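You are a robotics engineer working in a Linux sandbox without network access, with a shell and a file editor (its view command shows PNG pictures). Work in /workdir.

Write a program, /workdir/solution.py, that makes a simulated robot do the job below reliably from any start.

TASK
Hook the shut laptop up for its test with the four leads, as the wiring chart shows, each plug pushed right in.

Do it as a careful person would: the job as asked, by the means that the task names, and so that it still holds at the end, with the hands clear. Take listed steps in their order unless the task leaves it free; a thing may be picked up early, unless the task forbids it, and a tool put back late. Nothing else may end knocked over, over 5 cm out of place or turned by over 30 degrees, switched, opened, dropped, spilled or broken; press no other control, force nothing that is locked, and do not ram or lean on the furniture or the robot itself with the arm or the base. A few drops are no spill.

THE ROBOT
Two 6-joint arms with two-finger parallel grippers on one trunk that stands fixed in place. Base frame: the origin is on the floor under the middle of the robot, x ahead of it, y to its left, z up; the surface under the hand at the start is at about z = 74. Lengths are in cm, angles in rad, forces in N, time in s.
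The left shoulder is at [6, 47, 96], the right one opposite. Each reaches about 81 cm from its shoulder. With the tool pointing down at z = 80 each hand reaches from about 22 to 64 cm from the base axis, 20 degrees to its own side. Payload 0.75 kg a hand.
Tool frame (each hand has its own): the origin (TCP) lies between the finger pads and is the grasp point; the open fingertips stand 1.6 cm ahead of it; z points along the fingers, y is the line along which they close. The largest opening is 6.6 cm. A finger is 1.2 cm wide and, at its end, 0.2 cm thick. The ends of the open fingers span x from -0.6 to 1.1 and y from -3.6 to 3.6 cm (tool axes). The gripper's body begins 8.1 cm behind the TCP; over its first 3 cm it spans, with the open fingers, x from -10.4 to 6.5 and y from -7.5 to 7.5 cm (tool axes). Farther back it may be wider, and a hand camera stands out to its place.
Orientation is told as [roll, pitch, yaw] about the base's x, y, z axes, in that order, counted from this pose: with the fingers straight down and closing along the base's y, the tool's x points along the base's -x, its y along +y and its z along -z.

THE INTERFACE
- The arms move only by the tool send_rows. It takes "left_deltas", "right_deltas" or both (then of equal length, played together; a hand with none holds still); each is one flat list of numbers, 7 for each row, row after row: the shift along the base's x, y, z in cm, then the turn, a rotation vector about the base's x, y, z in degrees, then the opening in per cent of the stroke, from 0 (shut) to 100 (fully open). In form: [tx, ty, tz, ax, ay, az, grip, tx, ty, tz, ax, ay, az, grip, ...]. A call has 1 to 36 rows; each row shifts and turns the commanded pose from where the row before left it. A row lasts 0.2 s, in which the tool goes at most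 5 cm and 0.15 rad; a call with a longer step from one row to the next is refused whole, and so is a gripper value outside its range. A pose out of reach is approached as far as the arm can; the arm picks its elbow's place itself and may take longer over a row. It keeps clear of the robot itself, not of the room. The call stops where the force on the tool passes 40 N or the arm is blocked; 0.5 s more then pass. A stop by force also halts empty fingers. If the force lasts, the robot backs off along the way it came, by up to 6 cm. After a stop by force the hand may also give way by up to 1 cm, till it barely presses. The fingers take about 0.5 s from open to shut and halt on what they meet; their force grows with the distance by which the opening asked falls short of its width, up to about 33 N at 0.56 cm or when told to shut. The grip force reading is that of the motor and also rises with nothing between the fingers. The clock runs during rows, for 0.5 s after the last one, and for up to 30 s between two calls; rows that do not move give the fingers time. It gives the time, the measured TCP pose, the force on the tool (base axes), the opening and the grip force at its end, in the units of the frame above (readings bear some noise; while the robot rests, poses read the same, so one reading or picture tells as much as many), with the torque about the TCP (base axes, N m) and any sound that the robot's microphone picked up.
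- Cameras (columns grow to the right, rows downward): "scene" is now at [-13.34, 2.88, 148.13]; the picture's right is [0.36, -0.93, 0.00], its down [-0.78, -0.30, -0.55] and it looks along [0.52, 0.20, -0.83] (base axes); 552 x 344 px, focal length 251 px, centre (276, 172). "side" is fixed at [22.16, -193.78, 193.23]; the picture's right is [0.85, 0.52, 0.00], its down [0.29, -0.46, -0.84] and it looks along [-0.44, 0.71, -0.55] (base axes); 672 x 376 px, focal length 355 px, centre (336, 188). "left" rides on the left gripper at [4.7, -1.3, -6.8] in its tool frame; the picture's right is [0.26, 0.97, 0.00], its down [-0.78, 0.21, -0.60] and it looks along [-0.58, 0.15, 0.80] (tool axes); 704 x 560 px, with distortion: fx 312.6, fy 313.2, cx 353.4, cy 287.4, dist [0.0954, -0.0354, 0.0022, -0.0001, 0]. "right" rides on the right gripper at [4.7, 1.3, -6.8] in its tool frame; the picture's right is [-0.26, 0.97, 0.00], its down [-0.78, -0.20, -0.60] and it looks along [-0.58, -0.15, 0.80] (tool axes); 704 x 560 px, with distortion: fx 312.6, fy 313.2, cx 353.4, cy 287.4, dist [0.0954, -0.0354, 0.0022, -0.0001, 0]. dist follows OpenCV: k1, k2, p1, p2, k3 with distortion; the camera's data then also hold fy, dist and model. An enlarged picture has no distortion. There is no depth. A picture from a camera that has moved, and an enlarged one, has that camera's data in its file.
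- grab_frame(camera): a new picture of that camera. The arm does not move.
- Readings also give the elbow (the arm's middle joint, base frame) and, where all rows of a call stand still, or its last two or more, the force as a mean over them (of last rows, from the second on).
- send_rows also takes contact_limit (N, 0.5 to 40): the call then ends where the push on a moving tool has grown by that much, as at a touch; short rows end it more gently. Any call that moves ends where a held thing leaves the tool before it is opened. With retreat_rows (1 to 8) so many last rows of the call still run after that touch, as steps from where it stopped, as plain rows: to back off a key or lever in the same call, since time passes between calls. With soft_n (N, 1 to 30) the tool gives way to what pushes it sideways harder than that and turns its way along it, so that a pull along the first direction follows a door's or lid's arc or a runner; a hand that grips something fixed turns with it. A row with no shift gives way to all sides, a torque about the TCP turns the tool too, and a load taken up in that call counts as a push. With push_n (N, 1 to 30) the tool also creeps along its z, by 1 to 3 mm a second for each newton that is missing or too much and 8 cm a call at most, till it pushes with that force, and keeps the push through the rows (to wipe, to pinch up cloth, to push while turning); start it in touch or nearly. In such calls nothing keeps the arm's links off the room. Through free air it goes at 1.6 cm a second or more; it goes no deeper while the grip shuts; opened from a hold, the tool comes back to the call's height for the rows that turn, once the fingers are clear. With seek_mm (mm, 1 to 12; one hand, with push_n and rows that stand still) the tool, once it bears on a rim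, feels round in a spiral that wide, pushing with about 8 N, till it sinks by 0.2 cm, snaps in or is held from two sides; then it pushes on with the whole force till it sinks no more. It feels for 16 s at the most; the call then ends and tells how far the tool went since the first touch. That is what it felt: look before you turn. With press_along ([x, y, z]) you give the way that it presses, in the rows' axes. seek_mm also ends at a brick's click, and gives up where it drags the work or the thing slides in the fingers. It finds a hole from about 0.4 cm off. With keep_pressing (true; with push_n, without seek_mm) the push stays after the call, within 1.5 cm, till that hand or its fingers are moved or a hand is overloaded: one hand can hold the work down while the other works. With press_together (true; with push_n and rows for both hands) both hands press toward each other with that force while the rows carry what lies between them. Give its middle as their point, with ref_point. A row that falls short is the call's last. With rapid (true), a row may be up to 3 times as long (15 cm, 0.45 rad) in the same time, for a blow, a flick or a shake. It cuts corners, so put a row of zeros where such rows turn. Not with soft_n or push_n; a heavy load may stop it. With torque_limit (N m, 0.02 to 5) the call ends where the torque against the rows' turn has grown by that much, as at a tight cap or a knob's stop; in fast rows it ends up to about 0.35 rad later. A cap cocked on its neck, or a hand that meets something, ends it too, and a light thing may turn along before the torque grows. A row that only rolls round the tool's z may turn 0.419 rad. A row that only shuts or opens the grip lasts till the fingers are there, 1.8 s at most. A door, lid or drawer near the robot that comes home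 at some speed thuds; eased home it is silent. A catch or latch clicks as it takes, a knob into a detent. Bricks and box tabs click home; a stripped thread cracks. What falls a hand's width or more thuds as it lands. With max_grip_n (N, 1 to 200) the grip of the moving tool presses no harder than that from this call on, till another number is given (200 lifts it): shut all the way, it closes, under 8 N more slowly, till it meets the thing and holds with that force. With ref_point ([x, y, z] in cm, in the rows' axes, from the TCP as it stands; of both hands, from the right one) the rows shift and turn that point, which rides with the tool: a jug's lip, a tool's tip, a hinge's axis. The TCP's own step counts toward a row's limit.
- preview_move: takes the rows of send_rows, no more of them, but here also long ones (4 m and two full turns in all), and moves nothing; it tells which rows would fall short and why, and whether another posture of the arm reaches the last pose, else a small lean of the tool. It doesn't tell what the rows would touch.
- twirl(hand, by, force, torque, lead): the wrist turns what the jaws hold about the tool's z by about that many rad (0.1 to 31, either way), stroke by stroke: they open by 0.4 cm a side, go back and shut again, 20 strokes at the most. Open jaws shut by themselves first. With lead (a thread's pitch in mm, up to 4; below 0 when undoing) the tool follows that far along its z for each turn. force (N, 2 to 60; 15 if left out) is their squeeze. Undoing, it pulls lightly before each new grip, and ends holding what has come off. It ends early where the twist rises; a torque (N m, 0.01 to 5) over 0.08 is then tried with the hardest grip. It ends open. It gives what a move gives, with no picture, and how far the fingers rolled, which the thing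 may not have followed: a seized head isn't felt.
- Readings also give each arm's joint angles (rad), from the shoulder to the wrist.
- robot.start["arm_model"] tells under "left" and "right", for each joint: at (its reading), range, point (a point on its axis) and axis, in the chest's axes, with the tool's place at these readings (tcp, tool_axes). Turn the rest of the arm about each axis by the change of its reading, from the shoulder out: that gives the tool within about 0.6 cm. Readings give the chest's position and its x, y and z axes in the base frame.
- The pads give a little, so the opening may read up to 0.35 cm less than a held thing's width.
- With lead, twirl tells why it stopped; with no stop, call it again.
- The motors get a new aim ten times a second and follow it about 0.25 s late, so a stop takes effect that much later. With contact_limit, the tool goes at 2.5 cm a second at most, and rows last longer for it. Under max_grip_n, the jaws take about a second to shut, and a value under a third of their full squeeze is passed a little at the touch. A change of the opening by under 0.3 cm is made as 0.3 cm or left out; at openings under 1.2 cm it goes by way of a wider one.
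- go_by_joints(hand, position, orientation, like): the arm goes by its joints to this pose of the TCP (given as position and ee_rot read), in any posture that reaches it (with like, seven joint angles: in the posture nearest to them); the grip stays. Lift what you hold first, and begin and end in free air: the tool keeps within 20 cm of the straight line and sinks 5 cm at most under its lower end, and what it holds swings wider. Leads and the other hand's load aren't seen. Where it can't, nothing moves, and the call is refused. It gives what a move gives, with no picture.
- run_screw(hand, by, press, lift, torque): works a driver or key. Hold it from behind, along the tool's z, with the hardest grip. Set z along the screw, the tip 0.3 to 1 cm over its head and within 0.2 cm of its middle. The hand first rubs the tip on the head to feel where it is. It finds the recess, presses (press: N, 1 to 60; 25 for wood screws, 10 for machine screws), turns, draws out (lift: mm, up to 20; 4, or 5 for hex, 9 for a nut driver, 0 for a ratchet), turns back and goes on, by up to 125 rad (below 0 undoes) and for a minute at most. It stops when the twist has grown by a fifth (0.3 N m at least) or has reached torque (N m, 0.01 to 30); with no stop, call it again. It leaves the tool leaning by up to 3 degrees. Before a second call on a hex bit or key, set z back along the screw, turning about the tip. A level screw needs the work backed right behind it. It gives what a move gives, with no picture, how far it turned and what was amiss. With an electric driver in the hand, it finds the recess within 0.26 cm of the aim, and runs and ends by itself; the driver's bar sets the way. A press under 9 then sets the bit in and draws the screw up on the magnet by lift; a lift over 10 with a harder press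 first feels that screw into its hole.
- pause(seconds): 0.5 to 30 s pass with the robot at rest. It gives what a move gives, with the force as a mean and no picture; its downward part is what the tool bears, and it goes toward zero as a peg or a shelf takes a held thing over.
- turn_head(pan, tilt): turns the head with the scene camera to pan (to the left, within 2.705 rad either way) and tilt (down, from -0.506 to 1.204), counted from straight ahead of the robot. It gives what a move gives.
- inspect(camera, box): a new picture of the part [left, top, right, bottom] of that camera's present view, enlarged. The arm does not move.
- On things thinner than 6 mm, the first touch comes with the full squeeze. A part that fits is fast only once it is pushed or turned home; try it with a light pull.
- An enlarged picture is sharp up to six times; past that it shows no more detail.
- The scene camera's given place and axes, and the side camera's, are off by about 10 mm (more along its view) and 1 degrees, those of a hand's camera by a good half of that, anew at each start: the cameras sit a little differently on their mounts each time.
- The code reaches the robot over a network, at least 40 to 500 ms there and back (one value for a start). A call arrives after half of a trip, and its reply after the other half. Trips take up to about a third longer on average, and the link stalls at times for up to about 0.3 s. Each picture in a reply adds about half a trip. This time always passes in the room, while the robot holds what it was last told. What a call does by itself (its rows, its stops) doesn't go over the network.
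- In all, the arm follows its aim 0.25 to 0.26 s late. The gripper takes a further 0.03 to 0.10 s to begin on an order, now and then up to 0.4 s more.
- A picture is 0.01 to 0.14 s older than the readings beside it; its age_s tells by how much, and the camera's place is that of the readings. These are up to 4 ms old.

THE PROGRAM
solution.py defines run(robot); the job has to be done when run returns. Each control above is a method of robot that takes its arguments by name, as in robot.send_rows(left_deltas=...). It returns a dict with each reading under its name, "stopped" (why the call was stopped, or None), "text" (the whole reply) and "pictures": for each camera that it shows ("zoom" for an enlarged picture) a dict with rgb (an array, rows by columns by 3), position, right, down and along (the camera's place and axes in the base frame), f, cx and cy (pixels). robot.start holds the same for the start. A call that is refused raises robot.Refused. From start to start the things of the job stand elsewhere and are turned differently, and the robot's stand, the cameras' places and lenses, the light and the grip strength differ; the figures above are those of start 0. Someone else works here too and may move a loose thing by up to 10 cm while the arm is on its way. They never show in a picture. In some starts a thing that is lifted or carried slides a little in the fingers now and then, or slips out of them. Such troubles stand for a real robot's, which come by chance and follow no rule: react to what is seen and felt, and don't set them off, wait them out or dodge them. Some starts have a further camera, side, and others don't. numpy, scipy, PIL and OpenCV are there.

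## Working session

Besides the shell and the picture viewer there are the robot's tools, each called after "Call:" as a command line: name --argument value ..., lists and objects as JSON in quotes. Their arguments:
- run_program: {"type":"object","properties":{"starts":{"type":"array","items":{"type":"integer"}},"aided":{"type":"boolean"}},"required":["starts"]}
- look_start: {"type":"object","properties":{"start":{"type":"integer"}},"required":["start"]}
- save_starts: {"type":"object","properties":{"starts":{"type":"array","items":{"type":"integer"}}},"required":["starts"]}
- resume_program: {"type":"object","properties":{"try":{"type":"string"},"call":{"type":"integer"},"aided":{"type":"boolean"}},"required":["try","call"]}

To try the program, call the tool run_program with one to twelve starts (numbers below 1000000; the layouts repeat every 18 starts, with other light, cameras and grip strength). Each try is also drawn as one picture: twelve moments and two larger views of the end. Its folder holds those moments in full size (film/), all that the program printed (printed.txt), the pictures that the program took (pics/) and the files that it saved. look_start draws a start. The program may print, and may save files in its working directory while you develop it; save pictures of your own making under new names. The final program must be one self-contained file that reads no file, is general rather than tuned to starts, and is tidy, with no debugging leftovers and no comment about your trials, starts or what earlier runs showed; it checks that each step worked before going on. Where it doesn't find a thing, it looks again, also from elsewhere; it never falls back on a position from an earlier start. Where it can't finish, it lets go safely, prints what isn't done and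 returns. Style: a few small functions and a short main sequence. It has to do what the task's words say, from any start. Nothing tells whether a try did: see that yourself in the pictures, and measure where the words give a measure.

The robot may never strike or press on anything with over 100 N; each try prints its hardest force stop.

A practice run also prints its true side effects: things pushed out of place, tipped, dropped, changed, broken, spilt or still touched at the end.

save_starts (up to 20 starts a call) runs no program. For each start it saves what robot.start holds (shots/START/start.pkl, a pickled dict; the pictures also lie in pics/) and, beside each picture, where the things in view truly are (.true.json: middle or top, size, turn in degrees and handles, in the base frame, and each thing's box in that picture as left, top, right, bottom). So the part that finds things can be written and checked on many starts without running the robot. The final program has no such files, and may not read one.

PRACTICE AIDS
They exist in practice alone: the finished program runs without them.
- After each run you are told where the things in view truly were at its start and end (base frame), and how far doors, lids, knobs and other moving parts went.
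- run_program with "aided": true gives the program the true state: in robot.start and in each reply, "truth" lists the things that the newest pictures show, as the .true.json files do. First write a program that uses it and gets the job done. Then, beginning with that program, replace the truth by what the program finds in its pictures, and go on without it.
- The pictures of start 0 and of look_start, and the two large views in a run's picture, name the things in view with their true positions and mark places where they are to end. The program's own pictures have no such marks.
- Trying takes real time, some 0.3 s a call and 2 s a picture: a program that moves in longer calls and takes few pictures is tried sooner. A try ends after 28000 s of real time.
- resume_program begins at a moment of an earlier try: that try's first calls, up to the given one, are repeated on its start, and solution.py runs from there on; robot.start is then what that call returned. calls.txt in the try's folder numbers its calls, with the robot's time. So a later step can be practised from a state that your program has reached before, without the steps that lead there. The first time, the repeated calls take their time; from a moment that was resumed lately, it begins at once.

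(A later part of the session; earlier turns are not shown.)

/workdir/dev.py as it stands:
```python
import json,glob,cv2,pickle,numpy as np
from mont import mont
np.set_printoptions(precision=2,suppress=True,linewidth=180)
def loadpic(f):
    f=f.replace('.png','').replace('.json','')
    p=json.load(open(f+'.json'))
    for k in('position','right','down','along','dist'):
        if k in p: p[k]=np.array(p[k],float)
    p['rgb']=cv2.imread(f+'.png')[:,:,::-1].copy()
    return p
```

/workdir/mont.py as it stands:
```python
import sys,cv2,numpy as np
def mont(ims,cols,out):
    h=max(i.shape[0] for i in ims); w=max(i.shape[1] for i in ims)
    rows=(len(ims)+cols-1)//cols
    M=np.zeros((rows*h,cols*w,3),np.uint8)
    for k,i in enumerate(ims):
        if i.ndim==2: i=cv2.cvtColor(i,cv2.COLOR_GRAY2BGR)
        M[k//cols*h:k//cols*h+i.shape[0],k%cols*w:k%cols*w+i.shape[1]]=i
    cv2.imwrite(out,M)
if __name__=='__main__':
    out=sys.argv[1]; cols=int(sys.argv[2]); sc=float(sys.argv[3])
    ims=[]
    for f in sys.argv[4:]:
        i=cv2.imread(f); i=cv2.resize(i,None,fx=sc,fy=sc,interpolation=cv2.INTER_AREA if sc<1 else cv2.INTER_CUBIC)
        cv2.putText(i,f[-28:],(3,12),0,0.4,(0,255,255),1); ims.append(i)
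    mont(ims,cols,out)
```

```bash
cd /workdir; mkdir -p src; cat > src/01_geom.py <<'E'
import itertools

import cv2
import numpy as np
from scipy.spatial import ConvexHull
from scipy.spatial.transform import Rotation

X, Y, Z = np.eye(3)
DEG = np.pi / 180


# ---------------------------------------------------------------- poses (4 x 4, cm)

def frame(position=(0, 0, 0), rotation=np.eye(3)):
    pose = np.eye(4)
    pose[:3, :3], pose[:3, 3] = rotation, position
    return pose


def turn(vector):
    return Rotation.from_rotvec(vector).as_matrix()


def apply(pose, points):
    return np.asarray(points) @ pose[:3, :3].T + pose[:3, 3]


def gap(goal, pose):
    """Shift and rotation vector that lead from pose to goal."""
    spin = Rotation.from_matrix(goal[:3, :3] @ pose[:3, :3].T).as_rotvec()
    return np.r_[goal[:3, 3] - pose[:3, 3], spin]


def moved(pose, step):
    return frame(pose[:3, 3] + step[:3], turn(step[3:]) @ pose[:3, :3])


inv, norm = np.linalg.inv, np.linalg.norm


def unit(vectors):
    return vectors / np.maximum(norm(vectors, axis=-1, keepdims=True), 1e-9)


# ---------------------------------------------------------------- convex solids and their outlines

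def tone(rgb):
    return np.log(np.asarray(rgb, np.float32) + 20)


class Solid:
    """A convex body of one colour, with sample points along its edges."""

    def __init__(self, corners, colour, weight=1.0, spacing=0.25, tag=None):
        hull = ConvexHull(corners)
        self.colour, self.weight, self.tag = tone(colour), weight, tag
        self.middle = hull.points.mean(0)
        self.planes = np.unique(hull.equations.round(6), axis=0)
        rows = []
        for face, side in itertools.product(range(len(hull.simplices)), range(3)):
            other = hull.neighbors[face, side]
            left, right = hull.equations[[face, other], :3]
            if other < face or left @ right > 0.99999:
                continue
            a, b = hull.points[np.delete(hull.simplices[face], side)]
            count = int(norm(b - a) / spacing) + 1
            for share in (np.arange(count) + 0.5) / count:
                rows.append(np.r_[a + share * (b - a), unit(b - a), left, right, norm(b - a) / count])
        self.samples = np.array(rows)

    def outline(self, eye):
        """Points, outward directions and lengths of the outline as seen from eye."""
        point, along, left, right, length = np.split(self.samples, [3, 6, 9, 12], axis=1)
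        ray = point - eye
        rim = (ray * left).sum(1) * (ray * right).sum(1) < 0
        out = unit(np.cross(along[rim], ray[rim]))
        out *= np.sign((out * (point[rim] - self.middle)).sum(1))[:, None]
        return point[rim], out, length[rim, 0]

    def reach(self, eye, rays):
        """How far each ray runs till it meets the solid; inf where it misses."""
        slope = rays @ self.planes[:, :3].T
        with np.errstate(divide="ignore", invalid="ignore"):
            way = -(self.planes[:, :3] @ eye + self.planes[:, 3]) / slope
        enter = np.where(slope < 0, way, 0).max(1)
        leave = np.where(slope > 0, way, np.inf).min(1)
        return np.where(enter < leave, np.maximum(enter, 0), np.inf)


def box(xs, ys, zs, radius=0.0):
    """Corner points of a box, its edges rounded by radius."""
    low, high = np.sort([xs, ys, zs], axis=1).T
    signs = np.array(list(itertools.product((-1, 1), repeat=3)))
    core = (low + high) / 2 + signs * ((high - low) / 2 - radius)
    if not radius:
        return core
    fan = unit(np.array([v for v in itertools.product(range(3), repeat=3) if max(v) == 2], float))
    return (core[:, None] + signs[:, None] * fan * radius).reshape(-1, 3)


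def section(x, width, height, y=0.0, z=0.0):
    """A rectangle across the x axis; a circle of that width where height is None."""
    if height is None:
        angles = np.arange(20) * np.pi / 10
        return np.array([(x, y + width / 2 * np.cos(a), z + width / 2 * np.sin(a)) for a in angles])
    return np.array([(x, y + a * width / 2, z + b * height / 2) for a in (-1, 1) for b in (-1, 1)])
E
cat > src/02_fit.py <<'E'


# ---------------------------------------------------------------- fitting solids to a picture

class View:
    """A picture without distortion. pose is the camera's pose as the robot tells it."""

    def __init__(self, picture):
        self.rgb, self.f = picture["rgb"], picture["f"]
        self.centre = np.array([picture["cx"], picture["cy"]]) - 0.5
        axes = np.array([picture["right"], picture["down"], picture["along"]]).T
        self.pose = frame(picture["position"], Rotation.from_matrix(axes).as_matrix())
        self.size = np.array(self.rgb.shape[1::-1])
        self.tones = cv2.GaussianBlur(tone(self.rgb), (0, 0), 0.8)

    def pixels(self, points):
        return self.centre + self.f * points[..., :2] / np.maximum(points[..., 2:], 0.3)

    def rays(self, pixels):
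        flat = (np.asarray(pixels, float) - self.centre) / self.f
        return np.concatenate([flat, np.ones_like(flat[..., :1])], -1)

    def shows(self, points, border=2):
        pixels = self.pixels(points)
        return (points[..., 2] > 0.5) & ((pixels > border) & (pixels < self.size - border)).all(-1)


def visible_edges(view, pose, solids, others=()):
    """The outline points of solids (at pose, in the camera's frame) that should stand out.

    others are (pose, solids) pairs that hide them or lie behind them. Each row holds the point,
    its outward direction, the expected change of tone outward, and a weight."""
    eye = inv(pose)[:3, 3]
    rows = []
    for solid in solids:
        if solid.weight:
            point, out, length = solid.outline(eye)
            rows.append(np.c_[point, out, np.tile(solid.colour, (len(point), 1)), length * solid.weight])
    rows = np.vstack(rows)
    rows = rows[view.shows(apply(pose, rows[:, :3]))]
    rays = apply(pose, rows[:, :3] + 0.02 * rows[:, 3:6])
    nearest, behind = np.full(len(rows), np.inf), np.full((len(rows), 3), np.nan)
    for place, group in [(pose, solids), *others]:
        local = unit(rays) @ place[:3, :3]
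        for solid in group:
            way = solid.reach(inv(place)[:3, 3], local)
            behind[way < nearest] = solid.colour
            nearest = np.minimum(nearest, way)
    rows[:, 6:9] = behind - rows[:, 6:9]
    return rows[(nearest > norm(rays, axis=1) - 0.15) & (norm(rows[:, 6:9], axis=1) > 0.5)]


def find_steps(view, pose, edges, span):
    """For each edge point: its normal in the picture, the offset to the best step in tone
    within span pixels, and how clear that step is (0 to 1)."""
    points = apply(pose, edges[:, :3])
    pixels = view.pixels(points)
    normal = unit(view.pixels(points + 0.01 * edges[:, 3:6] @ pose[:3, :3].T) - pixels)
    offsets = np.arange(-int(span) - 3, int(span) + 4)
    profile = 0
    for aside in (-1.5, 0, 1.5):
        grid = (pixels + aside * normal[:, ::-1] * (1, -1))[:, None] + offsets[:, None] * normal[:, None]
        tones = cv2.remap(view.tones, grid.astype(np.float32), None, cv2.INTER_LINEAR, None, cv2.BORDER_REPLICATE)
        profile = profile + (tones * unit(edges[:, None, 6:9])).sum(2) / 3
    rise = profile[:, 2:] - profile[:, :-2]
    before, here, after = rise[:, :-2], rise[:, 1:-1], rise[:, 2:]
    clear = np.where((here >= before) & (here > after), np.tanh(np.clip(here - 0.04, 0, None) / 0.25), 0)
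    where = offsets[2:-2] + 0.5 * (before - after) / np.minimum(before - 2 * here + after, -1e-6)
    best = np.arange(len(edges)), (clear * np.exp(-(offsets[2:-2] / span) ** 2)).argmax(1)
    return normal, np.clip(where[best], -span - 2, span + 2), clear[best]


def shifted(pose, step, pivot):
    """pose after a small step of its own frame about pivot."""
    rotation = turn(step[3:])
    return pose @ frame(step[:3] + pivot - rotation @ pivot, rotation)


def edge_equations(view, pose, edges, span, pivot):
    """Rows and right side (cm) that tie a step about pivot to the edges found, with weights."""
    normal, offset, clear = find_steps(view, pose, edges, span)
    points = apply(pose, edges[:, :3])
    pull = np.c_[normal, -(normal * points[:, :2]).sum(1) / points[:, 2]] @ pose[:3, :3]
    scale = points[:, 2] / view.f
    rows = np.c_[pull, np.cross(edges[:, :3] - pivot, pull)]
    return rows, offset * scale, scale, clear * edges[:, 9] / (0.02 ** 2 + (0.7 * scale) ** 2)


def refine(view, guess, edges, spread, pivot, spans, step=np.zeros(6)):
    """The step from guess that lays edges on the picture; spread is how far guess may be off."""
    for span in spans:
        rows, want, scale, weight = edge_equations(view, shifted(guess, step, pivot), edges, span, pivot)
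        change = np.zeros(6)
        for width in (1.0, 0.6, 0.4):
            miss = (want - rows @ change) / (scale * max(width * span, 1.0))
            trust = weight / (1 + miss ** 2) ** 2 / max(1, span / 3) ** 2
            change = np.linalg.solve(rows.T * trust @ rows + np.diag(spread ** -2.0),
                                     rows.T * trust @ want - step / spread ** 2)
        step = step + change
    return step


def agreement(view, pose, edges):
    """The share of edges that the picture shows where pose puts them."""
    if len(edges) < 10:
        return 0.0
    _, offset, clear = find_steps(view, pose, edges, 3)
    weight = edges[:, 9] / apply(pose, edges[:, :3])[:, 2]
    return float(weight @ ((abs(offset) < 2) * np.minimum(1, 3 * clear)) / weight.sum())


def rough_steps(view, guess, edges, spread, pivot, blur, count=6000, keep=6):
    """The most promising of many random steps, judged on a blurred picture."""
    random = np.random.default_rng(0)
    soft = cv2.GaussianBlur(view.tones, (0, 0), blur)
    slopes = np.stack(np.gradient(soft, axis=(1, 0)), -2) * blur
    weight = edges[:, 9] / apply(guess, edges[:, :3])[:, 2]
    edges = edges[random.choice(len(edges), 250, p=weight / weight.sum())]
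    wanted = find_steps(view, guess, edges, 1)[0][:, :, None] * unit(edges[:, None, 6:9])
    steps = random.normal(size=(count, 6)) * spread
    arms = edges[:, :3] - pivot
    points = apply(guess, pivot + steps[:, None, :3] + arms @ turn(steps[:, 3:]).transpose(0, 2, 1))
    u, v = np.clip(view.pixels(points), 0, view.size - 1).astype(int).transpose(2, 0, 1)
    merit = np.tanh(np.einsum("nkij,kij->nk", slopes[v, u], wanted) / 0.25) * view.shows(points)
    return steps[np.argsort(-merit.sum(1))[:keep]]


def fit(view, guess, solids, spread, pivot=np.zeros(3), others=lambda pose: (), search=0):
    """The pose of solids in the camera's frame, and how well the picture agrees with it.

    With search (a blur in pixels) the guess need only be rough."""
    spread = np.asarray(spread, float)
    edges = visible_edges(view, guess, solids, others(guess))
    if len(edges) < 10:
        return guess, 0.0
    starts = [np.zeros(6)]
    if search:
        starts += list(rough_steps(view, guess, edges, spread, pivot, search))
    tries = [refine(view, guess, edges, spread, pivot, (14, 10, 7, 5, 3), step) for step in starts]
    step = max(tries, key=lambda step: agreement(view, shifted(guess, step, pivot), edges))
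    pose = shifted(guess, step, pivot)
    edges = visible_edges(view, pose, solids, others(pose))
    if len(edges) < 10:
        return guess, 0.0
    pose = shifted(guess, refine(view, guess, edges, spread, pivot, (5, 3, 2, 2), step), pivot)
    return pose, agreement(view, pose, edges)
E
cat > modeldev.py <<'E'
exec(open('/workdir/src/01_geom.py').read()); exec(open('/workdir/src/02_fit.py').read())
from dev import *
PAR=dict(bw=2.0,bt=.5,bh=1.8,bg=.1,bs=2.0, lw=3.0,lt=.6,lh=3.3,lg=.1,ls=3.0, sx=.3, face=5.8, lface=-3.5, ry=.3, rl=.3,
 pz=3.6,lz=3.3, pw=2.4, sw=3.6, dw=2.5, mw=2.8, l1=8.25,l2=2.75, 
 pd=.6, nw=1.25,nh=.85, uw=1.25,uh=.5, vw=1.45,vh=.55, dh=6.0, mh=5.8, base=4.6, pz2=3.6,pz3=3.6,pz4=3.6,
 nx0=0.,nx1=4.,ny0=-4.,ny1=2.5, yp=36.5,ym=-36.5)
def scene(P):
    S=[Solid(box((-150,150),(-150,150),(-2,-.8)),(105,75,55),0,50),Solid(box((-17,17),(-44,44),(-.8,0)),(175,162,135),.3,.5)]
    def brackets(x0,x1,yc,w,bw,bt,bh,bg,bs):
        for sy in(-1,1):
            e=yc+sy*(w/2+bg)
            for xe,sx in((x0-bg,-1),(x1+bg,1)):
                S.append(Solid(box((xe,xe+sx*bt),(e+sy*bt,e+sy*(bt-bw)),(0,bh)),(35,35,36),1 if sx<0 else .2))
                S.append(Solid(box((xe+sx*bt,xe+sx*(bt-bs)),(e,e+sy*bt),(0,bh)),(35,35,36),1 if sx<0 else .2))
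    def port(x,y,z,w,h):
        S.append(Solid(np.vstack([section(x-d,w+.1,h and h+.1,y,z) for d in(0,.004)]),(170,170,170),0))
        S.append(Solid(np.vstack([section(x-d,w,h,y,z) for d in(0,.008)]),(35,32,30),3,.1,'port'))
    f=P['face'];lf=P['lface']
    for yc,w,h,col,ports,sz,pz in((P['yp'],11.2,6.6,(95,108,120),(P['pw'],-P['pw']),(P['pd'],None),P['pz']),(22.6,12.4,5.8,(35,65,120),(P['sw'],0,-P['sw']),(P['nw'],P['nh']),P['pz2']),
        (-22.6,11.2,P['dh'],(200,200,200),(P['dw'],-P['dw']),(P['uw'],P['uh']),P['pz3']),(P['ym'],12.6,P['mh'],(45,45,50),(P['mw'],-P['mw']),(P['vw'],P['vh']),P['pz4'])):
        S.append(Solid(box((f,f+10),(yc-w/2,yc+w/2),(0,h),P['ry']),col,.3))
        brackets(f,f+10,yc,w,P['bw'],P['bt'],P['bh'],P['bg'],P['bs'])
        for y in ports: port(f,yc+y,pz,*sz)
    S.append(Solid(box((lf,lf+19),(-14,14),(2.4,5.4),P['rl']),(55,58,66),.3))
    S.append(Solid(box((lf+P['sx'],lf+19-P['sx']),(-14+P['sx'],14-P['sx']),(0,2.4)),(60,57,55),1))
    brackets(lf,lf+19,0,28,P['lw'],P['lt'],P['lh'],P['lg'],P['ls'])
    for y,sz in((P['l1'],(P['pd'],None)),(P['l2'],(P['nw'],P['nh'])),(-P['l2'],(P['uw'],P['uh'])),(-P['l1'],(P['vw'],P['vh']))): port(lf,y,P['lz'],*sz)
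    S.append(Solid(box((P['nx0'],P['nx1']),(P['ny0'],P['ny1']),(5.3,5.41)),(245,238,175),.5))
    return S
def undist(p):
    if p.get('dist') is not None:
        K=np.array([[p['f'],0,p['cx']-.5],[0,p['fy'],p['cy']-.5],[0,0,1]]);K2=K.copy();K2[1,1]=p['f']
        p=dict(p,rgb=cv2.undistort(p['rgb'],K,p['dist'],None,K2))
    return p
def draw(view,pose,edges,sc=1,flip=False,gam=.7,im=None):
    if im is None: im=cv2.resize((255*(view.rgb[:,:,::-1]/255.)**gam).astype(np.uint8),None,fx=sc,fy=sc,interpolation=cv2.INTER_CUBIC)
    if len(edges):
      _,off,cl=find_steps(view,pose,edges,3)
      for (u,v),o,c in zip((view.pixels(apply(pose,edges[:,:3]))+.5)*sc,off,cl):
        cv2.circle(im,(int(u),int(v)),1,(0,255,0) if abs(o)<2 and c>.15 else (0,0,255),-1)
    return im[::-1,::-1].copy() if flip else im
E
cat > t1.py <<'E'
from modeldev import *
import time
t=time.time();S=scene(PAR);print(time.time()-t,len(S))
ims=[]
for f in sorted(glob.glob('runs/004_start11/pics/*zoom.png'))[1:]:
    v=View(loadpic(f));g=inv(v.pose)@frame((45.8,-5,74.8))
    t=time.time()
    T,q=fit(v,g,S,[1.5,1.5,.5,.01,.01,.01],search=4);print(q,gap(v.pose@T,frame((45.8,-5,74.8))),time.time()-t)
    ims.append(draw(v,T,visible_edges(v,T,S),2))
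mont(ims,2,'v/a.png')
E
python3 t1.py
```

```text
0.43754124641418457 75
0.7658568216936694 [-2.43 -1.26  1.31 -0.01  0.   -0.  ] 0.6146290302276611
0.9101978195397651 [-1.93 -1.15  0.52  0.   -0.01 -0.  ] 0.6924092769622803
0.6574138069949901 [-1.25 -1.73 -0.16 -0.   -0.02  0.  ] 0.47448134422302246
```

View /workdir/v/a.png

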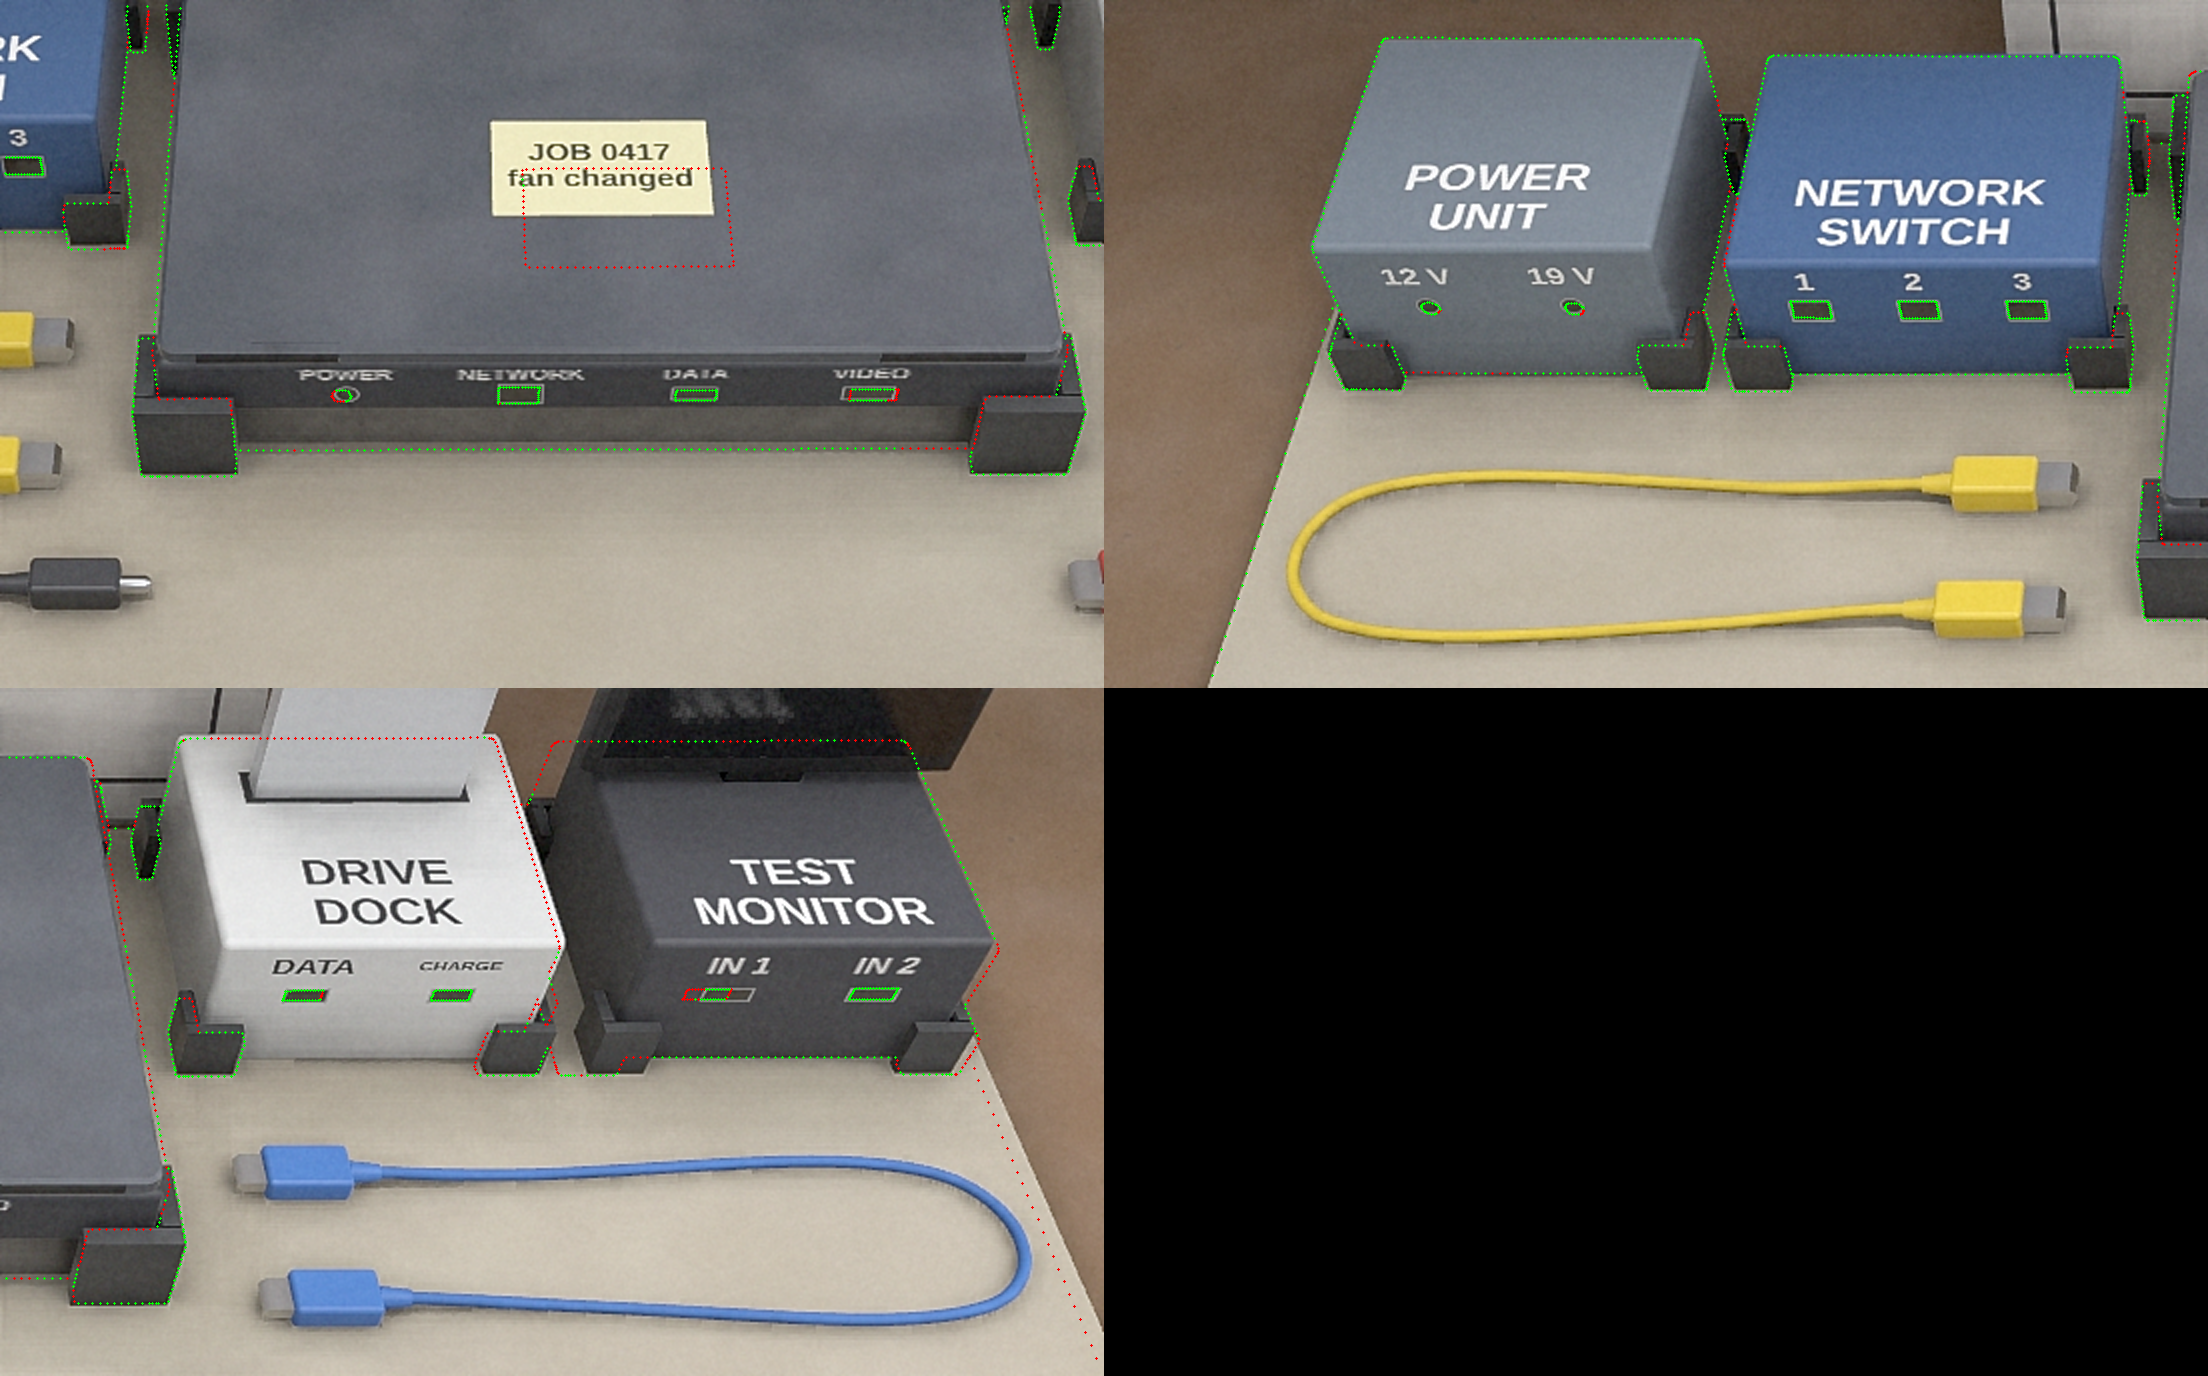

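```bash
cd /workdir; cat > parfit.py <<'E'
from modeldev import *
import modeldev
from scipy.spatial import cKDTree
_init=Solid.__init__
def _i(self,corners,*a,**k):
    self.corners=np.array(corners,float)
    if not FAST[0]: _init(self,corners,*a,**k)
FAST=[False];Solid.__init__=_i
def index(S):
    rows=[];off=0
    for s in S:
        if s.weight:
            C=s.corners
            for r in s.samples:
                d=C-r[:3];t=d@r[3:6];perp=norm(d-t[:,None]*r[3:6],axis=1)<1e-6
                a=np.where(perp&(t<0))[0];b=np.where(perp&(t>0))[0]
                a=a[t[a].argmax()];b=b[t[b].argmin()]
                rows.append(np.r_[r[:3],off+a,off+b,-t[a]/(t[b]-t[a])])
        off+=len(s.corners)
    rows=np.array(rows);return cKDTree(rows[:,:3]),rows[:,3].astype(int),rows[:,4].astype(int),rows[:,5]
def dverts(make,P,keys):
    FAST[0]=True
    V0=np.vstack([s.corners for s in make(P)])
    D=np.array([(np.vstack([s.corners for s in make({**P,k:P[k]+1e-3})])-V0)/1e-3 for k in keys])
    FAST[0]=False
    return D
def eqs(view,pose,edges,span,pivot,idx,D):
    rows,want,scale,w=edge_equations(view,pose,edges,span,pivot)
    k=idx[0].query(edges[:,:3])[1];sh=idx[3][k][None,:,None]
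    dp=D[:,idx[1][k]]*(1-sh)+D[:,idx[2][k]]*sh
    return rows,np.einsum('pnc,nc->np',dp,rows[:,:3]),want,scale,w
def joint(E,npose,sig,span):
    # E: list of (pose index, A, B, want, scale, w, prior step, spread)
    n=len(sig);x=np.zeros(n+6*npose)
    for width in(1,.6,.4,.3):
        H=np.diag(np.r_[np.array(sig)**-2.,np.zeros(6*npose)]);g=np.zeros(len(x));done=set()
        for i,A,B,want,scale,w,st,sp in E:
            ii=np.r_[np.arange(n),n+6*i+np.arange(6)];J=np.c_[B,A]
            m=(want-J@x[ii])/(scale*max(width*span,1));t=w/(1+m**2)**2
            H[np.ix_(ii,ii)]+=J.T*t@J;g[ii]+=J.T*t@want
            if i not in done:
                done.add(i);jj=ii[n:];H[jj,jj]+=np.array(sp)**-2.;g[jj]-=st/np.array(sp)**2
        x=np.linalg.solve(H+1e-9*np.eye(len(x)),g)
    return x[:n],x[n:].reshape(-1,6),np.sqrt(np.diag(np.linalg.inv(H+1e-9*np.eye(len(x))))[:n])
FP=dict(ax=.68,az=1.7,bx=-.25,bz=1.62,t=.12,hx=2.8,hyi=.2,hyo=1.6,fx=-1.,fyi=.2)
def fingers(P,w):
    pts=np.array([(P['ax'],0,P['az']),(P['ax'],P['t'],P['az']),(P['bx'],0,P['bz']),(P['bx'],P['t'],P['bz']),(P['hx'],P['hyi'],-3),(P['hx'],P['hyo'],-3),(P['fx'],P['fyi'],-3),(P['fx'],P['hyo'],-3)])
    return [Solid((pts+(0,w/2,0))*(1,s,1),(45,44,44),1,.1) for s in(1,-1)]
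def mkview(d):
    return View(dict(rgb=d['im'],f=d['f'],cx=d['c'][0],cy=d['c'][1],right=d['R'][:,0],down=d['R'][:,1],along=d['R'][:,2],position=np.zeros(3)))
E
cat > t2.py <<'E'
from parfit import *
V=[d for d in pickle.load(open('v/fing.pkl','rb')) if d['w']>1]
for d in V: d['v']=mkview(d)
mount={'left':frame((5.11,-1.62,-7.02),V[0]['v'].pose[:3,:3]),'right':frame((4.29,1.76,-6.58),V[-1]['v'].pose[:3,:3])}
T={h:inv(m) for h,m in mount.items()}
wall=[Solid(box((-100,100),(-100,100),(20,21)),(175,162,135),0,100)]
P=dict(FP);keys=[k for k in P if k not in('az','ax')]
for span in(30,30,20,12,8,5,3,3,2):
    E=[]
    for d in V:
        S=fingers(P,d['w']);e=visible_edges(d['v'],T[d['h']],S+wall);e=e[e[:,2]>-2]
        E.append((int(d['h']=='right'),*eqs(d['v'],T[d['h']],e,span,np.zeros(3),index(S),dverts(lambda p:fingers(p,d['w']),P,keys)),np.zeros(6),[.3,.3,.3,.004,.004,.004]))
    dp,ds,sd=joint(E,2,[.3]*len(keys),span)
    for k,x in zip(keys,dp):P[k]+=x
    for i,h in enumerate(T):T[h]=shifted(T[h],ds[i],np.zeros(3))
print({k:round(float(v),3) for k,v in P.items()},sd)
for h in T: print(inv(T[h])[:3,3],gap(inv(T[h]),mount[h])[3:]/DEG)
pickle.dump((P,T),open('v/fp.pkl','wb'))
mont([draw(d['v'],T[d['h']],visible_edges(d['v'],T[d['h']],fingers(P,d['w'])+wall),1,True) for d in [V[i] for i in(0,1,6,7,10,15)]],3,'v/a.png')
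E
python3 t2.py
```

```text
{'ax': 0.68, 'az': 1.7, 'bx': -0.31, 'bz': 1.685, 't': 0.176, 'hx': 1.617, 'hyi': 0.109, 'hyo': 2.269, 'fx': -1.96, 'fyi': 0.454} [0.02 0.05 0.03 0.04 0.02 0.07 0.06 0.02]
[ 5.09 -1.63 -6.95] [-0.23 -0.06  0.39]
[ 4.29  1.73 -6.59] [-0.06 -0.   -0.33]
```

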